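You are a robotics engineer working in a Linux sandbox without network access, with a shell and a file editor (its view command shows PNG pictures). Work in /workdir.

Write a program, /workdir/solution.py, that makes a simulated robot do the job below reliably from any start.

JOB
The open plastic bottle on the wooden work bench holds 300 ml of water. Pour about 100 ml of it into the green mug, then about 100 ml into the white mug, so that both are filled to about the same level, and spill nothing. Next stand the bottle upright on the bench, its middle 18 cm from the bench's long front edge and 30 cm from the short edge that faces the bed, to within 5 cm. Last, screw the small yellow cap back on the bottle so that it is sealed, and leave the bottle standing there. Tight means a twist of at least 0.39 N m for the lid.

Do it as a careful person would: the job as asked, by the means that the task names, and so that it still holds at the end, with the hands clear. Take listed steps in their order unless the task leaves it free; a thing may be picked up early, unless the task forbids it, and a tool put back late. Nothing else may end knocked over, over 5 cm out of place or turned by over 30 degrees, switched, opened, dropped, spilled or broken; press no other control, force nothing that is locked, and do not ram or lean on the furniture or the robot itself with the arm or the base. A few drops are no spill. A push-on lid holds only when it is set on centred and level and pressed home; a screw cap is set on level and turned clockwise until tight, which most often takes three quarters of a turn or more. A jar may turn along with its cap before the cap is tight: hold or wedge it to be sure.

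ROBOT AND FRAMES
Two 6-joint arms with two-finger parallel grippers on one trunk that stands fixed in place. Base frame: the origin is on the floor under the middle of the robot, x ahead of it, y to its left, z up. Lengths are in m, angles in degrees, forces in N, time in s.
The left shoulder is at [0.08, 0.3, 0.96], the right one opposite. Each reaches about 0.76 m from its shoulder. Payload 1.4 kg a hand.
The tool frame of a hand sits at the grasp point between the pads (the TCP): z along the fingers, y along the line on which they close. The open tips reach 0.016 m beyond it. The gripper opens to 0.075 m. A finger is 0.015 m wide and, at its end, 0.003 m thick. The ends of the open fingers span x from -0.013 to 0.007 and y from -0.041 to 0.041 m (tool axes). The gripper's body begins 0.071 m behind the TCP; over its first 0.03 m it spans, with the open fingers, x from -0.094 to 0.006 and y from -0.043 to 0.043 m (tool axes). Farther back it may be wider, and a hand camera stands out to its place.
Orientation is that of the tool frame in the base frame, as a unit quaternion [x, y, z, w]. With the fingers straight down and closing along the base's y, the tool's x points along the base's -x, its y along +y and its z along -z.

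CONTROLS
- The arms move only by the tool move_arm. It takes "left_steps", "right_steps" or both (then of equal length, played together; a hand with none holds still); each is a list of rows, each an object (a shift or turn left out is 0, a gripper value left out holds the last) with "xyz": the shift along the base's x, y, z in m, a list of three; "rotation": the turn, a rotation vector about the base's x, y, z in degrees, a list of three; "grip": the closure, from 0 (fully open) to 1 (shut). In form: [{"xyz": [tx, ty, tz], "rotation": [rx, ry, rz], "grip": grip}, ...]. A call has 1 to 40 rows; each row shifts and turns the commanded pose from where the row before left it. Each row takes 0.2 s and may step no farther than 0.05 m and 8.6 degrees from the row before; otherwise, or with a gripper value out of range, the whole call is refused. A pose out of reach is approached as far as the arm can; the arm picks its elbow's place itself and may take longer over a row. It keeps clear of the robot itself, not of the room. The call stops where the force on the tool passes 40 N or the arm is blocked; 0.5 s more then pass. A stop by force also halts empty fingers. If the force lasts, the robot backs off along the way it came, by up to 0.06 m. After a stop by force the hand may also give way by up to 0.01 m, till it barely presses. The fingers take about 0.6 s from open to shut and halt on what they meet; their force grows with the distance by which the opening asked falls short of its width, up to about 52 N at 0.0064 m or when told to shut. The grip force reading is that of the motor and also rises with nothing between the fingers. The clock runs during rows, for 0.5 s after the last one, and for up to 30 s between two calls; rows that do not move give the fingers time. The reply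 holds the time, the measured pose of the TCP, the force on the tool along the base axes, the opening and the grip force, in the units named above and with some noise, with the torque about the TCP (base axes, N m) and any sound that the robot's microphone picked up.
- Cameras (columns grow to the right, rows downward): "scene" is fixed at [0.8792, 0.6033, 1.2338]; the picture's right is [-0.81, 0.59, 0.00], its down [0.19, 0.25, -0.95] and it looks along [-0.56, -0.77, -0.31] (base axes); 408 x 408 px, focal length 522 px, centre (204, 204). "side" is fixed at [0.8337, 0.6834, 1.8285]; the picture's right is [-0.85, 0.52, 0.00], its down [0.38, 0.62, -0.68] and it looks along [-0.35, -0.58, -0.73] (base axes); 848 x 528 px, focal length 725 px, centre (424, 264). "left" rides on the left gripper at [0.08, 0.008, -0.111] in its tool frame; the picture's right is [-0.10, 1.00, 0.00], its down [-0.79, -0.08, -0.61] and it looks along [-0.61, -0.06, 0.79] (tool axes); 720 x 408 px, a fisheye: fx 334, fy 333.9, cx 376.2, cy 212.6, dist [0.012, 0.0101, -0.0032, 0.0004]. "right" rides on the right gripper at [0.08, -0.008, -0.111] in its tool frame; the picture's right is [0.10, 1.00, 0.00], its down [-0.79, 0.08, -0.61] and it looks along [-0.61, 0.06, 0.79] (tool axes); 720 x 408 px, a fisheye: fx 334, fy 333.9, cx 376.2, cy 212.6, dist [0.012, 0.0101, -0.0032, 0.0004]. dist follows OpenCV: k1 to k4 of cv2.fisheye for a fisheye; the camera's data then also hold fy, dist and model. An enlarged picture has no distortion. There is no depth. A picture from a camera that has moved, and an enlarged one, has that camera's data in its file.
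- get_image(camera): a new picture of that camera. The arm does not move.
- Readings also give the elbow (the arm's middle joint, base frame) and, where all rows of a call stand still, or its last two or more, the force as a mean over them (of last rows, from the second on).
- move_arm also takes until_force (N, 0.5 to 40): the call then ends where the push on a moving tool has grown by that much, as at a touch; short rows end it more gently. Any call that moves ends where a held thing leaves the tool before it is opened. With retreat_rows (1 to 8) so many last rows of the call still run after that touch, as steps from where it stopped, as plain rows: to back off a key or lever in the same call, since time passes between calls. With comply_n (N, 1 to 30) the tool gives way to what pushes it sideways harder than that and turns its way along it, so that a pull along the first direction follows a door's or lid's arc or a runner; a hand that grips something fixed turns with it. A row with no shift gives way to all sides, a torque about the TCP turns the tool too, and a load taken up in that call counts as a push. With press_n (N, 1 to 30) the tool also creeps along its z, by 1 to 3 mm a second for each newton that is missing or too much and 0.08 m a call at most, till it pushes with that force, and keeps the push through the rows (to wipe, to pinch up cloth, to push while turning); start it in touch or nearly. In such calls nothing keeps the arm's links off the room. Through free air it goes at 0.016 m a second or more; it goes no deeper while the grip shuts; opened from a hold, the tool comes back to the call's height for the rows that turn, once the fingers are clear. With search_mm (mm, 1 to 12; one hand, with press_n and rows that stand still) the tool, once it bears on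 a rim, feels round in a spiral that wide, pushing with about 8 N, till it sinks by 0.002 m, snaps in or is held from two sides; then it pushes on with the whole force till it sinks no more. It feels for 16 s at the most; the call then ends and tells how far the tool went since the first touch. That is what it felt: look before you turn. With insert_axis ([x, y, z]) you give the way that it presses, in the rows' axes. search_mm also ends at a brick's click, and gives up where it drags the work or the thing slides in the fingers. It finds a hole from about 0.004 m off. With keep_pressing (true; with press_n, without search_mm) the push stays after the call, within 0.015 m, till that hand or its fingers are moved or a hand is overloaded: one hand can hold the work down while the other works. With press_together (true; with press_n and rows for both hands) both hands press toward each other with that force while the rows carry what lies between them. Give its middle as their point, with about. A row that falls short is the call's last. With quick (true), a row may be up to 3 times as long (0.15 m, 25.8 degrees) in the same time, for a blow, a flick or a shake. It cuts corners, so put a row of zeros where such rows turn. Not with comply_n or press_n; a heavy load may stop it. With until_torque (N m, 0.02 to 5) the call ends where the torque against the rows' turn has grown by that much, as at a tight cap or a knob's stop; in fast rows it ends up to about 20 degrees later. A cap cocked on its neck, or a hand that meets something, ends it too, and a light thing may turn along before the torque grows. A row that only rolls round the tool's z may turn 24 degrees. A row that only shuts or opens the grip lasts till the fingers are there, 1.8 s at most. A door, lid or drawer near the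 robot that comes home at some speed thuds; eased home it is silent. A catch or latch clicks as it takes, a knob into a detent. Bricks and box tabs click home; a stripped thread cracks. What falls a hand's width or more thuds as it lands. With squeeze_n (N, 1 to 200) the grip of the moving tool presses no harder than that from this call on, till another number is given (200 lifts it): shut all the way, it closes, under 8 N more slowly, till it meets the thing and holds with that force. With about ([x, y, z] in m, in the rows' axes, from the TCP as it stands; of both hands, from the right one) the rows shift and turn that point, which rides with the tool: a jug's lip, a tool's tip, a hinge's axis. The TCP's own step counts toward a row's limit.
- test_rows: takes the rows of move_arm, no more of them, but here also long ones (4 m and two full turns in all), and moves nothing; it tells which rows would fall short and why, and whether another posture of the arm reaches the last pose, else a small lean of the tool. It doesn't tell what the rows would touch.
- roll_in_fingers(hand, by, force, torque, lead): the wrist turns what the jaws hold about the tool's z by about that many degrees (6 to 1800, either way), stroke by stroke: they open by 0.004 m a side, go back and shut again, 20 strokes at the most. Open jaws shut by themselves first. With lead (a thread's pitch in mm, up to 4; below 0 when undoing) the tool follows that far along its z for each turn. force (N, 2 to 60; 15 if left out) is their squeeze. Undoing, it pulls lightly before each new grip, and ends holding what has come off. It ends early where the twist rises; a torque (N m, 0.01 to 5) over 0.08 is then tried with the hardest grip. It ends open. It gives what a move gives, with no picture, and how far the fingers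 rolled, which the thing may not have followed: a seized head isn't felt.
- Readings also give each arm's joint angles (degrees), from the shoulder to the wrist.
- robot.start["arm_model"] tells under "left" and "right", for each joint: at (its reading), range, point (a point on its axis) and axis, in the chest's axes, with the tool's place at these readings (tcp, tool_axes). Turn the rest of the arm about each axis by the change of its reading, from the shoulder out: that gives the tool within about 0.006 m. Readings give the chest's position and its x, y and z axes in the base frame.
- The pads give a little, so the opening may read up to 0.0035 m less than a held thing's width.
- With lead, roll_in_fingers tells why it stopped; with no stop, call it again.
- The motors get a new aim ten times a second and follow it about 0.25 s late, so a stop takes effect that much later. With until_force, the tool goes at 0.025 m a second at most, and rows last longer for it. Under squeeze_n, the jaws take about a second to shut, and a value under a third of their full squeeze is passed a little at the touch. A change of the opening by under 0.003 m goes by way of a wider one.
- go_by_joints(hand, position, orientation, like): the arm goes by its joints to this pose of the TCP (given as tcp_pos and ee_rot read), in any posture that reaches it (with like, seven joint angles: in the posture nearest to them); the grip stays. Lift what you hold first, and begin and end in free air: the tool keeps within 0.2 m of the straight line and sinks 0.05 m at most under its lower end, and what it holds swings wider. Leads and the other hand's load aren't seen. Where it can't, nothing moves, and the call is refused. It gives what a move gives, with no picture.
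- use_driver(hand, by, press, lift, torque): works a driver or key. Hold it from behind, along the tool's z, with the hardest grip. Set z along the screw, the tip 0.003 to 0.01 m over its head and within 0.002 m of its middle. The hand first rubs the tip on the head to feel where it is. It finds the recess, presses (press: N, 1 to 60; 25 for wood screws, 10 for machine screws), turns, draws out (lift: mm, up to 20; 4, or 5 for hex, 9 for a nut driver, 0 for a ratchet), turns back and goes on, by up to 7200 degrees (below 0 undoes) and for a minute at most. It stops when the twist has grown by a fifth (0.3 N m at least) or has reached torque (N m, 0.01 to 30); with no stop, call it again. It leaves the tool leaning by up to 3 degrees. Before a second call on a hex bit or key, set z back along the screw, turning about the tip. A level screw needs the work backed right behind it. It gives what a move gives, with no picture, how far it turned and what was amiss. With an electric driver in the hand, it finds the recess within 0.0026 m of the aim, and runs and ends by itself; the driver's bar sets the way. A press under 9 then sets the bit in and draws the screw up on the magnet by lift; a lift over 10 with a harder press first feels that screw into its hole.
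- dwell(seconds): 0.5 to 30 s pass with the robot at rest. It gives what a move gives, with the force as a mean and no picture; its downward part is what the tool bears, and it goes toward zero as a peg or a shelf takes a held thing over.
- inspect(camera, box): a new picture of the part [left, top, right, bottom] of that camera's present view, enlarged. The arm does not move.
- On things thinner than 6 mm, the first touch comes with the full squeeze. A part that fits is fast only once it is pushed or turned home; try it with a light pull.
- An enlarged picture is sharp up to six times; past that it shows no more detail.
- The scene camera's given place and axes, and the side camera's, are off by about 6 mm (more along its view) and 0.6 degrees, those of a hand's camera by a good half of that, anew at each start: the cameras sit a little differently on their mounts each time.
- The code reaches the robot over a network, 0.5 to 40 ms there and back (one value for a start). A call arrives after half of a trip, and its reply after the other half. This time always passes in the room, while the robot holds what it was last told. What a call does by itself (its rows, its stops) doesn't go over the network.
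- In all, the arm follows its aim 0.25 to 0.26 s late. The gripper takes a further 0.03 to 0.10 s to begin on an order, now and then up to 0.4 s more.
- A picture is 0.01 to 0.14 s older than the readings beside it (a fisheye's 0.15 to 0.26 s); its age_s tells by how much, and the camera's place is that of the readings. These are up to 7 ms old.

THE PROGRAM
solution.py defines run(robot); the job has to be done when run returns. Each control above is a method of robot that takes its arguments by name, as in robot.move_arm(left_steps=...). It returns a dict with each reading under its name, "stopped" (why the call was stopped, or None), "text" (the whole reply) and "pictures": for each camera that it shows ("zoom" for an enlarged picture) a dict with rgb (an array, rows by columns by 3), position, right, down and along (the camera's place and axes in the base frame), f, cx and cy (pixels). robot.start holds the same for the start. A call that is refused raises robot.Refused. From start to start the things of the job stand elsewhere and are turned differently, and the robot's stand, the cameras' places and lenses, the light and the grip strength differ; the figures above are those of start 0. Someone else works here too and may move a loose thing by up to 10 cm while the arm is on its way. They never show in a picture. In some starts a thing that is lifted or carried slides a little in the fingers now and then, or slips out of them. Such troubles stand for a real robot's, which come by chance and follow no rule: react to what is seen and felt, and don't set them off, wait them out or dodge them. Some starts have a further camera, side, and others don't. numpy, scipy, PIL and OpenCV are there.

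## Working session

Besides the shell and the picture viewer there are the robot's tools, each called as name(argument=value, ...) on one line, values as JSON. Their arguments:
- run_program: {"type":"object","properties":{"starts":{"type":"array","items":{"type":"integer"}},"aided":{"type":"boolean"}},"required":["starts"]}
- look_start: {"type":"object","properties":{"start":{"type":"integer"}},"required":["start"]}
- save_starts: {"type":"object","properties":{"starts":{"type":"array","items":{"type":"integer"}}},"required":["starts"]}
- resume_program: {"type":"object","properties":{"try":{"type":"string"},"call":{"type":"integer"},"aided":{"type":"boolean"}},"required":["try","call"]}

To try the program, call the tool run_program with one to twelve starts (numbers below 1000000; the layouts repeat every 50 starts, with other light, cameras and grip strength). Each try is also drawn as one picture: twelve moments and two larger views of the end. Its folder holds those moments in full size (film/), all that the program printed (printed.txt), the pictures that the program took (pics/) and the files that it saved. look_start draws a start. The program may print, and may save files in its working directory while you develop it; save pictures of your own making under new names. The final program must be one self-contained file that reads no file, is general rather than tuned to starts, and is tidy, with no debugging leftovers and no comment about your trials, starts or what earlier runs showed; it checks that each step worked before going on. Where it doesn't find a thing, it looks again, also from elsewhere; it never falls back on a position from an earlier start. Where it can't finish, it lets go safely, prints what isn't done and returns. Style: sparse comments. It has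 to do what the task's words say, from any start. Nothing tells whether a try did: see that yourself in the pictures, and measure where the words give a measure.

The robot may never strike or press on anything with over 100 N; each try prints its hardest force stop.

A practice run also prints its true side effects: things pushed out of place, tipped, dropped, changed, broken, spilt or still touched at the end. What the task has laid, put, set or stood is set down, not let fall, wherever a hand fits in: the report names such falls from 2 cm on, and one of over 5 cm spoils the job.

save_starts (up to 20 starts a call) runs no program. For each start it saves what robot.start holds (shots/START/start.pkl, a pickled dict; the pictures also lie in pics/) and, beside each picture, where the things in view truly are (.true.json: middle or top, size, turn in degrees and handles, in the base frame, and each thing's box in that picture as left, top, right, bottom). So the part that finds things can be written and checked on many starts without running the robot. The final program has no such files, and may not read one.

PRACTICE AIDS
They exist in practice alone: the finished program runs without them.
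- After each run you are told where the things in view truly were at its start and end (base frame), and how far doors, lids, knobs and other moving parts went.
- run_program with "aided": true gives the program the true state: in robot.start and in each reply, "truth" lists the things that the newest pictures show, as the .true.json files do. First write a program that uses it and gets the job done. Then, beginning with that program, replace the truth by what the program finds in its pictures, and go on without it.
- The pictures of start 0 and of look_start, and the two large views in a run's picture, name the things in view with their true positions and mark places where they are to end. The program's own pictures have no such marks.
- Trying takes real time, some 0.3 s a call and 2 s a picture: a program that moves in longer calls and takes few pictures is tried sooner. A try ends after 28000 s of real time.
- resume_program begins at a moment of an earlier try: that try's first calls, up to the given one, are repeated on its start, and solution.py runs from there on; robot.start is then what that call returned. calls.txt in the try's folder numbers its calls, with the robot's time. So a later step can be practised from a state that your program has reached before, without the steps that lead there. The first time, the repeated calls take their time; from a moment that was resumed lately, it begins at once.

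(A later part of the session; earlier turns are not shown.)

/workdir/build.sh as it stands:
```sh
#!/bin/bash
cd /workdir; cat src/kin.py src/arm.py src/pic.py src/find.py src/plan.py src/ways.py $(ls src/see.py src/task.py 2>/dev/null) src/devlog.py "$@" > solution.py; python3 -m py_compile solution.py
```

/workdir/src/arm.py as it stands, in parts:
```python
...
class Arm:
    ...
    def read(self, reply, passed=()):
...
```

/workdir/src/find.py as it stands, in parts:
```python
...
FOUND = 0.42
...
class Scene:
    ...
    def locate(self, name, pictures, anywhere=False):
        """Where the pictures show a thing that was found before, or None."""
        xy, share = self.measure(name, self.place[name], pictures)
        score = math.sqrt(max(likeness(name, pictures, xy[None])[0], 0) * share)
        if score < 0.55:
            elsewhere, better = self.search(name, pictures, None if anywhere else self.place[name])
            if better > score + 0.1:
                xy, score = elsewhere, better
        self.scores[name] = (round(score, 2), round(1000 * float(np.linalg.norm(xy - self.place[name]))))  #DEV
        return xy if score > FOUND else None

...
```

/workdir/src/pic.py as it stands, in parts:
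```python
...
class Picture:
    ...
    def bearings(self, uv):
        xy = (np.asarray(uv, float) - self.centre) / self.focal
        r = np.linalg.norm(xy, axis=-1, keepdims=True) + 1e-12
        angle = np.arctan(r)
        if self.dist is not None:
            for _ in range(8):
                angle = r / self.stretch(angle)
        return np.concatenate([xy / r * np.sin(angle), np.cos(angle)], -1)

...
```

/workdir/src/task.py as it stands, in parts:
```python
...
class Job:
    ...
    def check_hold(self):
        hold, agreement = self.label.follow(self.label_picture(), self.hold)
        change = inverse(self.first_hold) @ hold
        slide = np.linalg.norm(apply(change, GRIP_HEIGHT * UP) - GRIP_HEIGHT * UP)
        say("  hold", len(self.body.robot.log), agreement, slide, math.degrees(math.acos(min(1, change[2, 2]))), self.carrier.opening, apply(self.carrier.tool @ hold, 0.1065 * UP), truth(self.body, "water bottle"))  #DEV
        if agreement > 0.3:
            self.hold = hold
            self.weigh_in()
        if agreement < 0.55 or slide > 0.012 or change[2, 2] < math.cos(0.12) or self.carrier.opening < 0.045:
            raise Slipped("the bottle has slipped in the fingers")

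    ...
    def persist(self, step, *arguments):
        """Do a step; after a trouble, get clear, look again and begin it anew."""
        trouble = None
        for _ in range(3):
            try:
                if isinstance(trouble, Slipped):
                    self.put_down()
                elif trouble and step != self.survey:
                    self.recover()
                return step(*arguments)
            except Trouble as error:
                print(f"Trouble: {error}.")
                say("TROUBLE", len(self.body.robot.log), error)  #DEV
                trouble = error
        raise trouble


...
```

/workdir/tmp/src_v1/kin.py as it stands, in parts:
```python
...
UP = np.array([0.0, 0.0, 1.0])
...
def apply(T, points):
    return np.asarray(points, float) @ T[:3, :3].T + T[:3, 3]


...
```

```bash
cd /workdir; cat runs/020_start0/say.txt; sed -n 140,212p src/find.py
```

```text
green mug [0.4529 0.1582] 0.7988
white mug [ 0.3912 -0.2387] 0.8093
bottle [ 0.5336 -0.079 ] 0.693
cap [0.6382 0.0815] 0.8311
survey {'green mug': array([0.4531, 0.1588]), 'white mug': array([ 0.3897, -0.2382]), 'bottle': array([ 0.5341, -0.08  ]), 'cap': array([0.6401, 0.0814])} [0.4624 0.0005]
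  review 33 2 (0.84, 0) (0.77, 2) (0.74, 1) (0.84, 1)
  review 36 2 (0.81, 0) (0.81, 2) (0.73, 0) (0.85, 1)
  review 39 2 (0.8, 0) (0.76, 2) (0.69, 1) (0.88, 1)
  review 42 2 (0.83, 0) (0.48, 2) (0.73, 1) (0.76, 2)
  review 45 2 (0.69, 1) (0.28, 143) (0.65, 1) (0.66, 2)
  review 48 2 (0.72, 1) (0.29, 129) (0.65, 1) (0.6, 3)
  sight 49 label [ 0.5315 -0.08    0.7618] 1.0 1.0 1.0
  sight 52 label [ 0.5318 -0.0809  0.7609] 0.8281 0.8281 1.0
grip right 0.0592 29.7 <[0.532, -0.08, 0.867] 0 -166>
  hold 68 0.7992 0.0235 4.7585 0.0585 [ 0.528  -0.0779  0.8671] <[0.529, -0.08, 0.867] 1 -166>
TROUBLE 68 the bottle has slipped in the fingers
  down 0.001 0.004 <[0.529, -0.079, 0.868] 5 -166>
stood [ 0.5303 -0.0756] <[0.521, -0.081, 0.866] 0 -166>
  review 76 2 (0.88, 2) (0.76, 1) (0.71, 7) (0.88, 1)
  review 80 2 (0.86, 1) (0.79, 2) (0.75, 3) (0.64, 2)
  review 83 2 (0.82, 1) (0.81, 1) (0.74, 3) (0.7, 2)
  review 86 2 (0.85, 0) (0.81, 1) (0.69, 3) (0.8, 1)
  review 89 2 (0.79, 1) (0.45, 1) (0.74, 3) (0.76, 2)
  review 92 2 (0.71, 1) (0.15, 0) (0.66, 3) (0.67, 2)
  sight 93 label [ 0.5204 -0.0811  0.7617] 0.9844 0.9844 1.0
  sight 96 label [ 0.5206 -0.081   0.7608] 0.8594 0.8594 1.0
grip right 0.058 29.6 <[0.521, -0.08, 0.867] 0 -166>
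  hold 103 0.9883 0.0001 0.0602 0.058 [ 0.5234 -0.0801  0.8853] <[0.52, -0.081, 0.886] 0 -166>
fill green mug right 1.0424 1.048 1.0449 [140. -45.]
  hold 105 0.9242 0.0001 0.0577 0.058 [ 0.5255 -0.0316  0.8927] <[0.524, -0.034, 0.893] 1 -146>
  review 106 1 (0.81, 1) (0.79, 1) - (0.87, 2)
  hold 108 0.8893 0.0005 0.3004 0.058 [0.5318 0.0131 0.8929] <[0.531, 0.01, 0.893] 0 -127>
  review 109 1 (0.82, 1) (0.83, 2) - (0.87, 2)
  hold 111 0.8058 0.042 3.2049 0.0585 [0.5466 0.0577 0.8661] <[0.547, 0.055, 0.867] 2 -109>
TROUBLE 111 the bottle has slipped in the fingers
  down 0.001 0.0017 <[0.545, 0.055, 0.867] 3 -108>
  down 0.006 0.0012 <[0.546, 0.055, 0.867] 2 -108>
stood [0.5453 0.0573] <[0.544, 0.051, 0.866] 0 -108>
  review 122 2 (0.86, 4) (0.85, 2) (0.68, 5) (0.82, 2)
  review 126 2 (0.84, 2) (0.79, 2) (0.68, 6) (0.85, 2)
  review 129 2 (0.82, 1) (0.81, 2) (0.69, 5) (0.87, 1)
  review 132 2 (0.82, 1) (0.79, 2) (0.66, 5) (0.87, 1)
  review 135 2 (0.78, 0) (0.71, 1) (0.64, 4) (0.88, 6)
  review 138 2 (0.72, 1) (0.56, 1) (0.64, 4) (0.69, 1)
  review 141 2 (0.77, 1) (0.46, 11) (0.52, 6) (0.7, 2)
TROUBLE 141 the white mug is not where it was
        xy = places[:, None] + near[:, None] * toward + side[:, None] * (toward[..., ::-1] * [-1, 1])
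        colours, seen = picture.colours_at(np.dstack([xy, BENCH_Z + height + 0 * xy[..., 0]]))
        total = total + seen * (colours * weights).sum(2)
        count = count + seen
    return (total / (count + 0.1 * len(pictures))).sum(1) / weights.max(1).clip(0).sum()


def grid(xs, ys, step):
    return np.stack(np.meshgrid(np.arange(*xs, step), np.arange(*ys, step)), -1).reshape(-1, 2)


def fingertip_bearings(pictures):
    """Directions from a hand's camera to its two fingertips, which stay dark while the background changes."""
    lens = pictures[0]
    red = np.percentile([picture.smooth[..., 0] for picture in pictures], 70, axis=0).astype(np.float32)
    window = np.dstack(np.meshgrid(*[np.arange(-26, 26, 0.2)] * 2))
    tips = []
    for uv in lens.project(apply(lens.tool, FINGERTIPS)):
        patch = sample(red, uv + window)
        blobs = ndimage.label(patch < (np.percentile(patch, 2) + np.median(patch)) / 2)[0]
        finger = window[blobs == 1 + np.bincount(blobs[-1], minlength=2)[1:].argmax()]
        top = finger[:, 1].min()
        tips.append(uv + [finger[finger[:, 1] < top + 1.5, 0].mean(), top])
    return lens.bearings(tips)


class Scene:
    """The bench and the things that stand on it, as the hand cameras' pictures show them."""

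    def __init__(self, arms):
        self.arms = arms
        self.yaw = 0.0
        self.edges = None
        self.place = {}
        self.handle = {}
        self.scores = {}  #DEV

    def on_bench(self, front, end):
        """Point of the bench top at these distances from the front edge and from the end by the bed."""
        local = np.stack(np.broadcast_arrays(self.edges[0] + front, self.edges[1] + end, BENCH_Z), -1)
        return local @ rot_z(self.yaw).T

    def learn_wood(self, pictures):
        spots = box_corners(np.arange(0.4, 0.7, 0.02), np.arange(-0.2, 0.4, 0.02), [BENCH_Z])
        for arm in self.arms.values():
            views = [(picture, picture.project(spots)) for picture in pictures if picture.arm is arm]
            arm.wood = np.median(np.concatenate([sample(p.smooth, uv)[p.shows(uv)] for p, uv in views]), axis=0)

    def find_yaw(self, pictures):
        normals = np.concatenate([p.lines[0] @ p.T[:3, :3].T for p in pictures])
        lengths = np.concatenate([p.lines[2] for p in pictures]) * (np.abs(normals[:, 2]) > 0.15)
        self.yaw = np.angle(lengths ** 2 @ np.exp(4j * np.arctan2(normals[:, 1], normals[:, 0]))) / 4

    def find_edges(self, pictures):
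        """Find the bench's front edge and its right end, the one that faces the bed."""
        axes = rot_z(self.yaw)
        edges, scores = [], []
        for k, across in enumerate((np.arange(0.12, 0.5, 0.004), np.arange(-0.6, -0.1, 0.004))):
            along = np.arange(edges[0] + 0.02, edges[0] + 0.3, 0.01) if k else np.arange(-0.2, 0.5, 0.01)
            points = across[:, None, None] * axes[:, k] + along[:, None] * axes[:, 1 - k] + BENCH_Z * UP
            total, count = 0.0, 0.0
            for picture in pictures:
                colours, seen = picture.colours_at(points)
                seen = seen[4:] & seen[:-4] & (across[2:-2, None] < picture.eye @ axes[:, k])
                total = total + ((colours[4:] - colours[:-4]) @ WOOD * seen).sum(1)
                count = count + seen.sum(1)
            score = ndimage.uniform_filter1d(total / (count + 15), 3)
            edges.append(across[2 + score.argmax()])
            scores.append(score.max())
        self.edges = np.array(edges) if min(scores) > 0.2 else None

    def measure(self, name, xy, pictures, slack=0.012):
        """Where a thing stands near xy and how well its outline fits there, from 0 to 1."""
```

View /workdir/runs/020_start0/film.png

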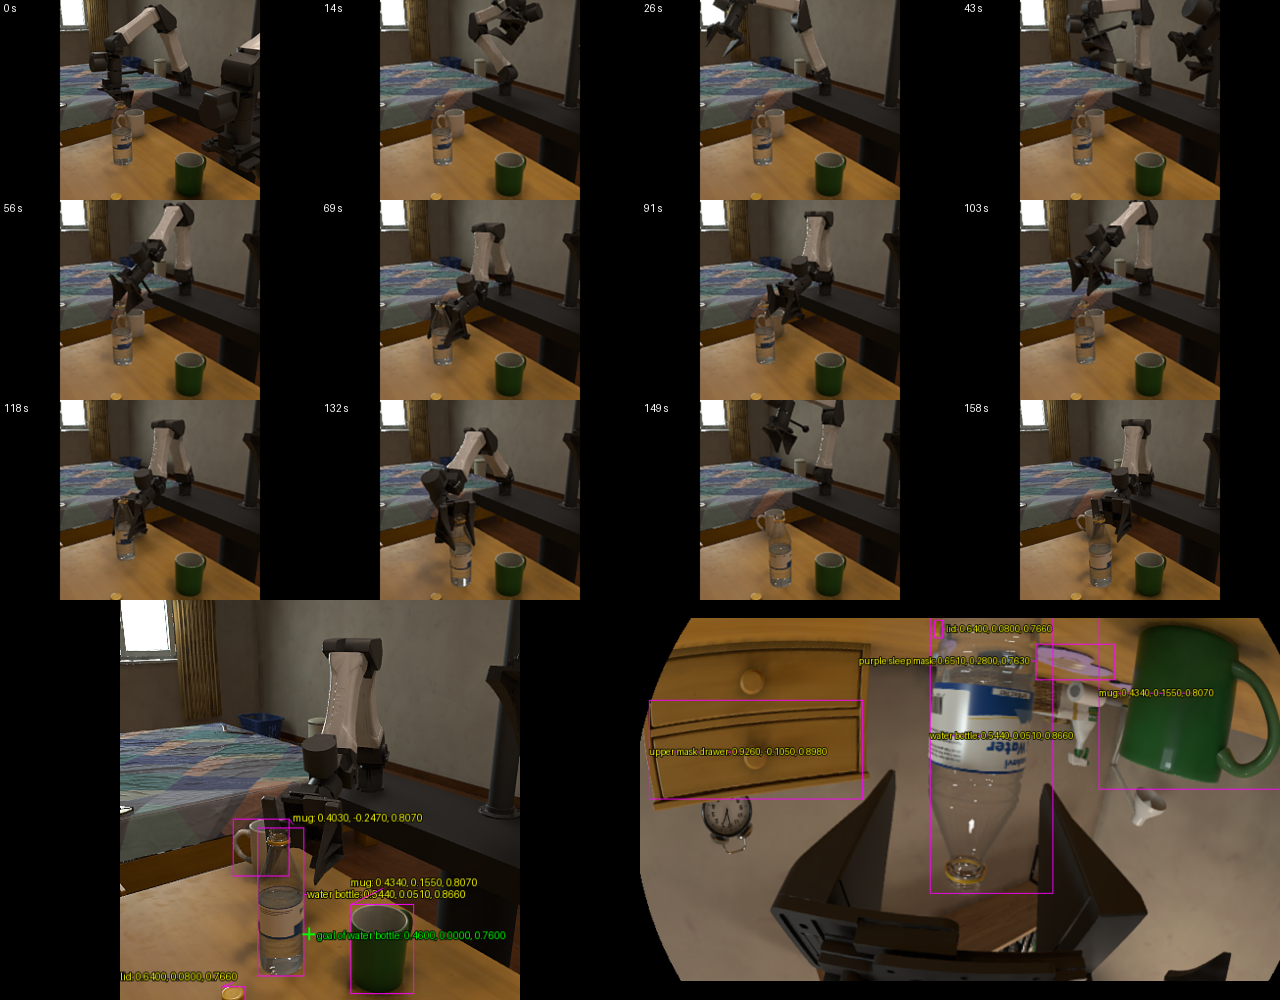

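```bash
cd /workdir; cat tmp/lg.py; python3 tmp/lg.py runs/020_start0 52 72 right "water bottle"; python3 tmp/lg.py runs/020_start0 98 116 right "water bottle"
```

```text
import sys,pickle,numpy as np
np.set_printoptions(precision=3,suppress=True,linewidth=200)
L=pickle.load(open(sys.argv[1]+'/log.pkl','rb'));a,b=int(sys.argv[2]),int(sys.argv[3]);side=sys.argv[4]
for k,(n,kw,o) in enumerate(L):
    if a<=k<=b and n in('move_arm','dwell'):
        t={x['name']:x for x in o.get('truth',[])}
        f=lambda n:(t[n]['centre'],t[n]['tilt'],t[n]['yaw']) if n in t else ''
        rows=kw.get(side+'_steps')
        nt=o.get('notes',{})
        print(k,o.get('time'),len(rows) if rows else '-',rows[-1].get('grip','') if rows else '',np.array(nt['tool'][side][:3,3]) if nt else '',o[side+'_grip_width'],o[side+'_ft_force'],*f('water bottle' if len(sys.argv)<6 else sys.argv[5]),o['stopped'] or '')
52 66.4 8  [ 0.539 -0.075  0.856] 0.075 [-3.9, -0.2, 1.7] [0.532, -0.08, 0.866] 0 -166.0 
53 67.2 1  [ 0.543 -0.079  0.853] 0.075 [-2.1, -0.5, 1.5] [0.532, -0.08, 0.866] 0 -166.0 
54 67.9 1  [ 0.543 -0.08   0.851] 0.075 [-2.4, -1.3, 2.6] [0.532, -0.08, 0.866] 0 -166.0 
55 68.7 1  [ 0.543 -0.079  0.85 ] 0.075 [-1.5, -1.1, -1.2] [0.532, -0.08, 0.866] 0 -166.0 
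56 69.4 1  [ 0.544 -0.079  0.853] 0.075 [0.5, -0.2, -0.1] [0.532, -0.08, 0.866] 0 -166.0 
57 70.2 1  [ 0.543 -0.077  0.852] 0.075 [2.5, 0.6, 0.5] [0.532, -0.08, 0.866] 0 -166.0 
58 71.9 2 1.0 [ 0.543 -0.077  0.852] 0.0592 [0.3, -1.4, 1.0] [0.532, -0.08, 0.867] 0 -166.0 
60 74.6 8  [ 0.546 -0.076  0.878] 0.0585 [-0.2, -0.9, -0.1] [0.53, -0.08, 0.867] 1 -166.0 
61 75.4 1  [ 0.545 -0.076  0.878] 0.0585 [4.3, 1.6, -0.4] [0.53, -0.08, 0.867] 1 -166.0 
62 76.1 1  [ 0.545 -0.076  0.877] 0.0585 [4.6, 0.9, -0.1] [0.529, -0.08, 0.867] 1 -166.0 
63 76.9 1  [ 0.544 -0.077  0.876] 0.0585 [4.4, 2.4, -0.1] [0.529, -0.08, 0.867] 1 -166.0 
64 77.6 1  [ 0.544 -0.077  0.876] 0.0585 [3.9, 1.8, 0.5] [0.529, -0.08, 0.867] 1 -166.0 
65 78.3 1  [ 0.543 -0.077  0.876] 0.0585 [2.6, 1.8, 0.1] [0.529, -0.08, 0.867] 1 -166.0 
66 79.1 1  [ 0.543 -0.077  0.876] 0.0585 [1.6, 0.3, 0.8] [0.529, -0.08, 0.867] 1 -166.0 
68 83.3 17  [ 0.545 -0.075  0.878] 0.0585 [-0.3, 1.1, 0.9] [0.529, -0.079, 0.868] 4 -166.0 
69 85.7 9  [ 0.545 -0.075  0.878] 0.0585 [-0.6, -0.4, -0.3] [0.529, -0.079, 0.868] 5 -166.0 
70 86.5 1  [ 0.546 -0.075  0.878] 0.0585 [0.4, -0.4, -0.6] [0.529, -0.079, 0.868] 5 -166.0 
71 87.6 2 0.0 [ 0.546 -0.075  0.878] 0.0745 [-1.1, -0.8, -0.8] [0.523, -0.079, 0.867] 2 -166.0 
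72 91.0 14  [ 0.466 -0.095  0.898] 0.0745 [3.3, 1.3, -2.1] [0.521, -0.081, 0.866] 0 -166.0 
98 115.9 2 1.0 [ 0.531 -0.076  0.851] 0.058 [-2.6, -2.0, 1.6] [0.521, -0.08, 0.867] 0 -166.0 
100 118.1 8  [ 0.53  -0.077  0.865] 0.058 [1.1, 0.0, -6.0] [0.52, -0.081, 0.88] 1 -166.0 
101 118.9 1  [ 0.531 -0.077  0.87 ] 0.058 [2.6, 1.2, -5.6] [0.52, -0.081, 0.886] 0 -166.0 
103 121.8 7  [ 0.531 -0.026  0.878] 0.058 [-5.8, -1.8, 0.1] [0.524, -0.034, 0.893] 1 -146.0 
106 124.4 9  [0.535 0.021 0.878] 0.058 [-6.2, -2.8, -1.5] [0.531, 0.01, 0.893] 0 -127.0 
109 128.1 14  [0.547 0.066 0.893] 0.0585 [-6.5, -3.3, 0.0] [0.547, 0.055, 0.867] 2 -109.0 
111 130.0 6  [0.547 0.066 0.895] 0.0585 [-0.9, 0.3, -4.9] [0.546, 0.054, 0.867] 2 -108.0 
112 130.8 1  [0.546 0.066 0.895] 0.0585 [-2.4, -1.0, -6.2] [0.545, 0.054, 0.867] 2 -108.0 
113 131.5 1  [0.546 0.067 0.897] 0.0585 [-1.0, -0.8, -5.4] [0.545, 0.055, 0.87] 2 -108.0 
114 134.7 13  [0.545 0.067 0.895] 0.0585 [-1.3, -0.6, -0.9] [0.545, 0.055, 0.867] 3 -108.0 
115 136.0 4  [0.546 0.067 0.894] 0.0585 [-4.2, -2.3, 0.6] [0.546, 0.055, 0.867] 2 -108.0 
116 136.8 1  [0.546 0.067 0.895] 0.0585 [6.2, 3.7, -0.4] [0.546, 0.055, 0.867] 2 -108.0 
```

```bash
cd /workdir; python3 - <<'E'
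import re
p='src/task.py';s=open(p).read()
s=s.replace("        for _ in range(3):\n            try:\n                if isinstance","        for _ in range(8):\n            try:\n                if isinstance")
s=s.replace("apply(self.carrier.tool @ hold, 0.1065 * UP), truth","apply(self.carrier.tool @ hold, 0.1065 * UP), np.degrees(np.arccos((self.carrier.tool @ hold)[2, 2])), truth")
open(p,'w').write(s)
p='src/find.py';s=open(p).read()
s=s.replace("        return xy if score > FOUND else None","        return xy if score > (FOUND if np.linalg.norm(xy - self.place[name]) < 0.009 else 0.55) else None")
open(p,'w').write(s)
E
./build.sh; ls runs
```

```text
004_start4
004_start5
005_start0
005_start7
005_start9
006_start2
006_start21
006_start23
006_start30
006_start37
006_start48
007_start10
008_start10
009_start10
010_start6
011_start34
012_start0
013_start0
014_start0
015_start0
016_start0
017_start0
017_start10
018_start0
019_start0
020_start0
```

run_program(starts=[0,34], aided=true)

```text
start 0: the program ran to its end; ended at 556 s after 556 calls; force stops 0; side effects: none; picture: runs/021_start0/film.png
truly, at the start (base frame, m): water bottle middle [0.532, -0.08, 0.866], turned -166.0 degrees; mug middle [0.434, 0.155, 0.807], turned -171.0 degrees; mug middle [0.403, -0.247, 0.807], turned -35.0 degrees; front of the bench top [0.41, 0.45, 0.76], turned -90.0 degrees; purple sleep mask middle [0.651, 0.28, 0.763], its own corners [[0.619, 0.355, 0.763], [0.591, 0.224, 0.763], [0.678, 0.208, 0.763], [0.705, 0.335, 0.763]], 91% lying open; lid middle [0.64, 0.08, 0.766], turned -90.0 degrees; purple sleep mask middle [0.646, 0.55, 0.763], its own corners [[0.59, 0.61, 0.763], [0.609, 0.478, 0.763], [0.696, 0.491, 0.763], [0.678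, 0.62, 0.763]], 91% lying open; blue sleep mask middle [0.798, 0.217, 0.768], its own corners [[0.847, 0.219, 0.763], [0.847, 0.219, 0.768], [0.762, 0.24, 0.768], [0.762, 0.241, 0.763]], 46% lying open
truly, at the end (base frame, m): water bottle middle [0.471, 0.002, 0.866], turned -147.0 degrees; mug middle [0.434, 0.155, 0.807], turned -171.0 degrees; mug middle [0.403, -0.247, 0.807], turned -35.0 degrees; front of the bench top [0.41, 0.45, 0.76], turned -90.0 degrees; lid middle [0.471, 0.002, 0.97], turned -9.0 degrees
truly, parts that move: right bench drawer slides from 0 (shut) to 390 (open) mm: 0 at the start, 0 to 0 on the way, 0 at the end; upper mask drawer slides from 0 (shut) to 170 (open) mm: 0 at the start, 0 to 0 on the way, 0 at the end; lower mask drawer slides from 0 (shut) to 170 (open) mm: 0 at the start, 0 to 0 on the way, 0 at the end
The green mug holds about 103 ml.
The white mug holds about 97 ml.

start 34: the program ran to its end; ended at 584 s after 554 calls; force stops 0; side effects: none; picture: runs/021_start34/film.png
truly, at the start (base frame, m): water bottle middle [0.497, -0.085, 0.866], turned -71.0 degrees; mug middle [0.349, 0.254, 0.807], turned 150.0 degrees; mug middle [0.376, -0.16, 0.807], turned 22.0 degrees; front of the bench top [0.41, 0.45, 0.76], turned -90.0 degrees; right bench drawer middle [0.528, 0.229, 0.646], slid to 0.0 (shut 0.0, open 0.39); purple sleep mask middle [0.651, 0.28, 0.763], its own corners [[0.619, 0.355, 0.763], [0.591, 0.224, 0.763], [0.678, 0.208, 0.763], [0.705, 0.335, 0.763]], 91% lying open; lid middle [0.64, 0.08, 0.766], turned -90.0 degrees; purple sleep mask middle [0.646, 0.55, 0.763], its own corners [[0.59, 0.61, 0.763], [0.609, 0.478, 0.763], [0.696, 0.491, 0.763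], [0.678, 0.62, 0.763]], 91% lying open; blue sleep mask middle [0.798, 0.217, 0.768], its own corners [[0.847, 0.219, 0.763], [0.847, 0.219, 0.768], [0.762, 0.24, 0.768], [0.762, 0.241, 0.763]], 46% lying open
truly, at the end (base frame, m): water bottle middle [0.459, 0.002, 0.866], turned -18.0 degrees; mug middle [0.387, 0.287, 0.807], turned 154.0 degrees; mug middle [0.376, -0.16, 0.807], turned 22.0 degrees; front of the bench top [0.41, 0.45, 0.76], turned -90.0 degrees; lid middle [0.459, 0.002, 0.97], turned -9.0 degrees
truly, parts that move: right bench drawer slides from 0 (shut) to 390 (open) mm: 0 at the start, 0 to 0 on the way, 0 at the end; upper mask drawer slides from 0 (shut) to 170 (open) mm: 0 at the start, 0 to 0 on the way, 0 at the end; lower mask drawer slides from 0 (shut) to 170 (open) mm: 0 at the start, 0 to 0 on the way, 0 at the end
Trouble: the green mug does not show where it should.
The green mug holds about 96 ml.
The white mug holds about 96 ml.
Trouble: the green mug is not where it was.
Trouble: the ring does not show where it should.
Trouble: the bottle is not where it was.
```

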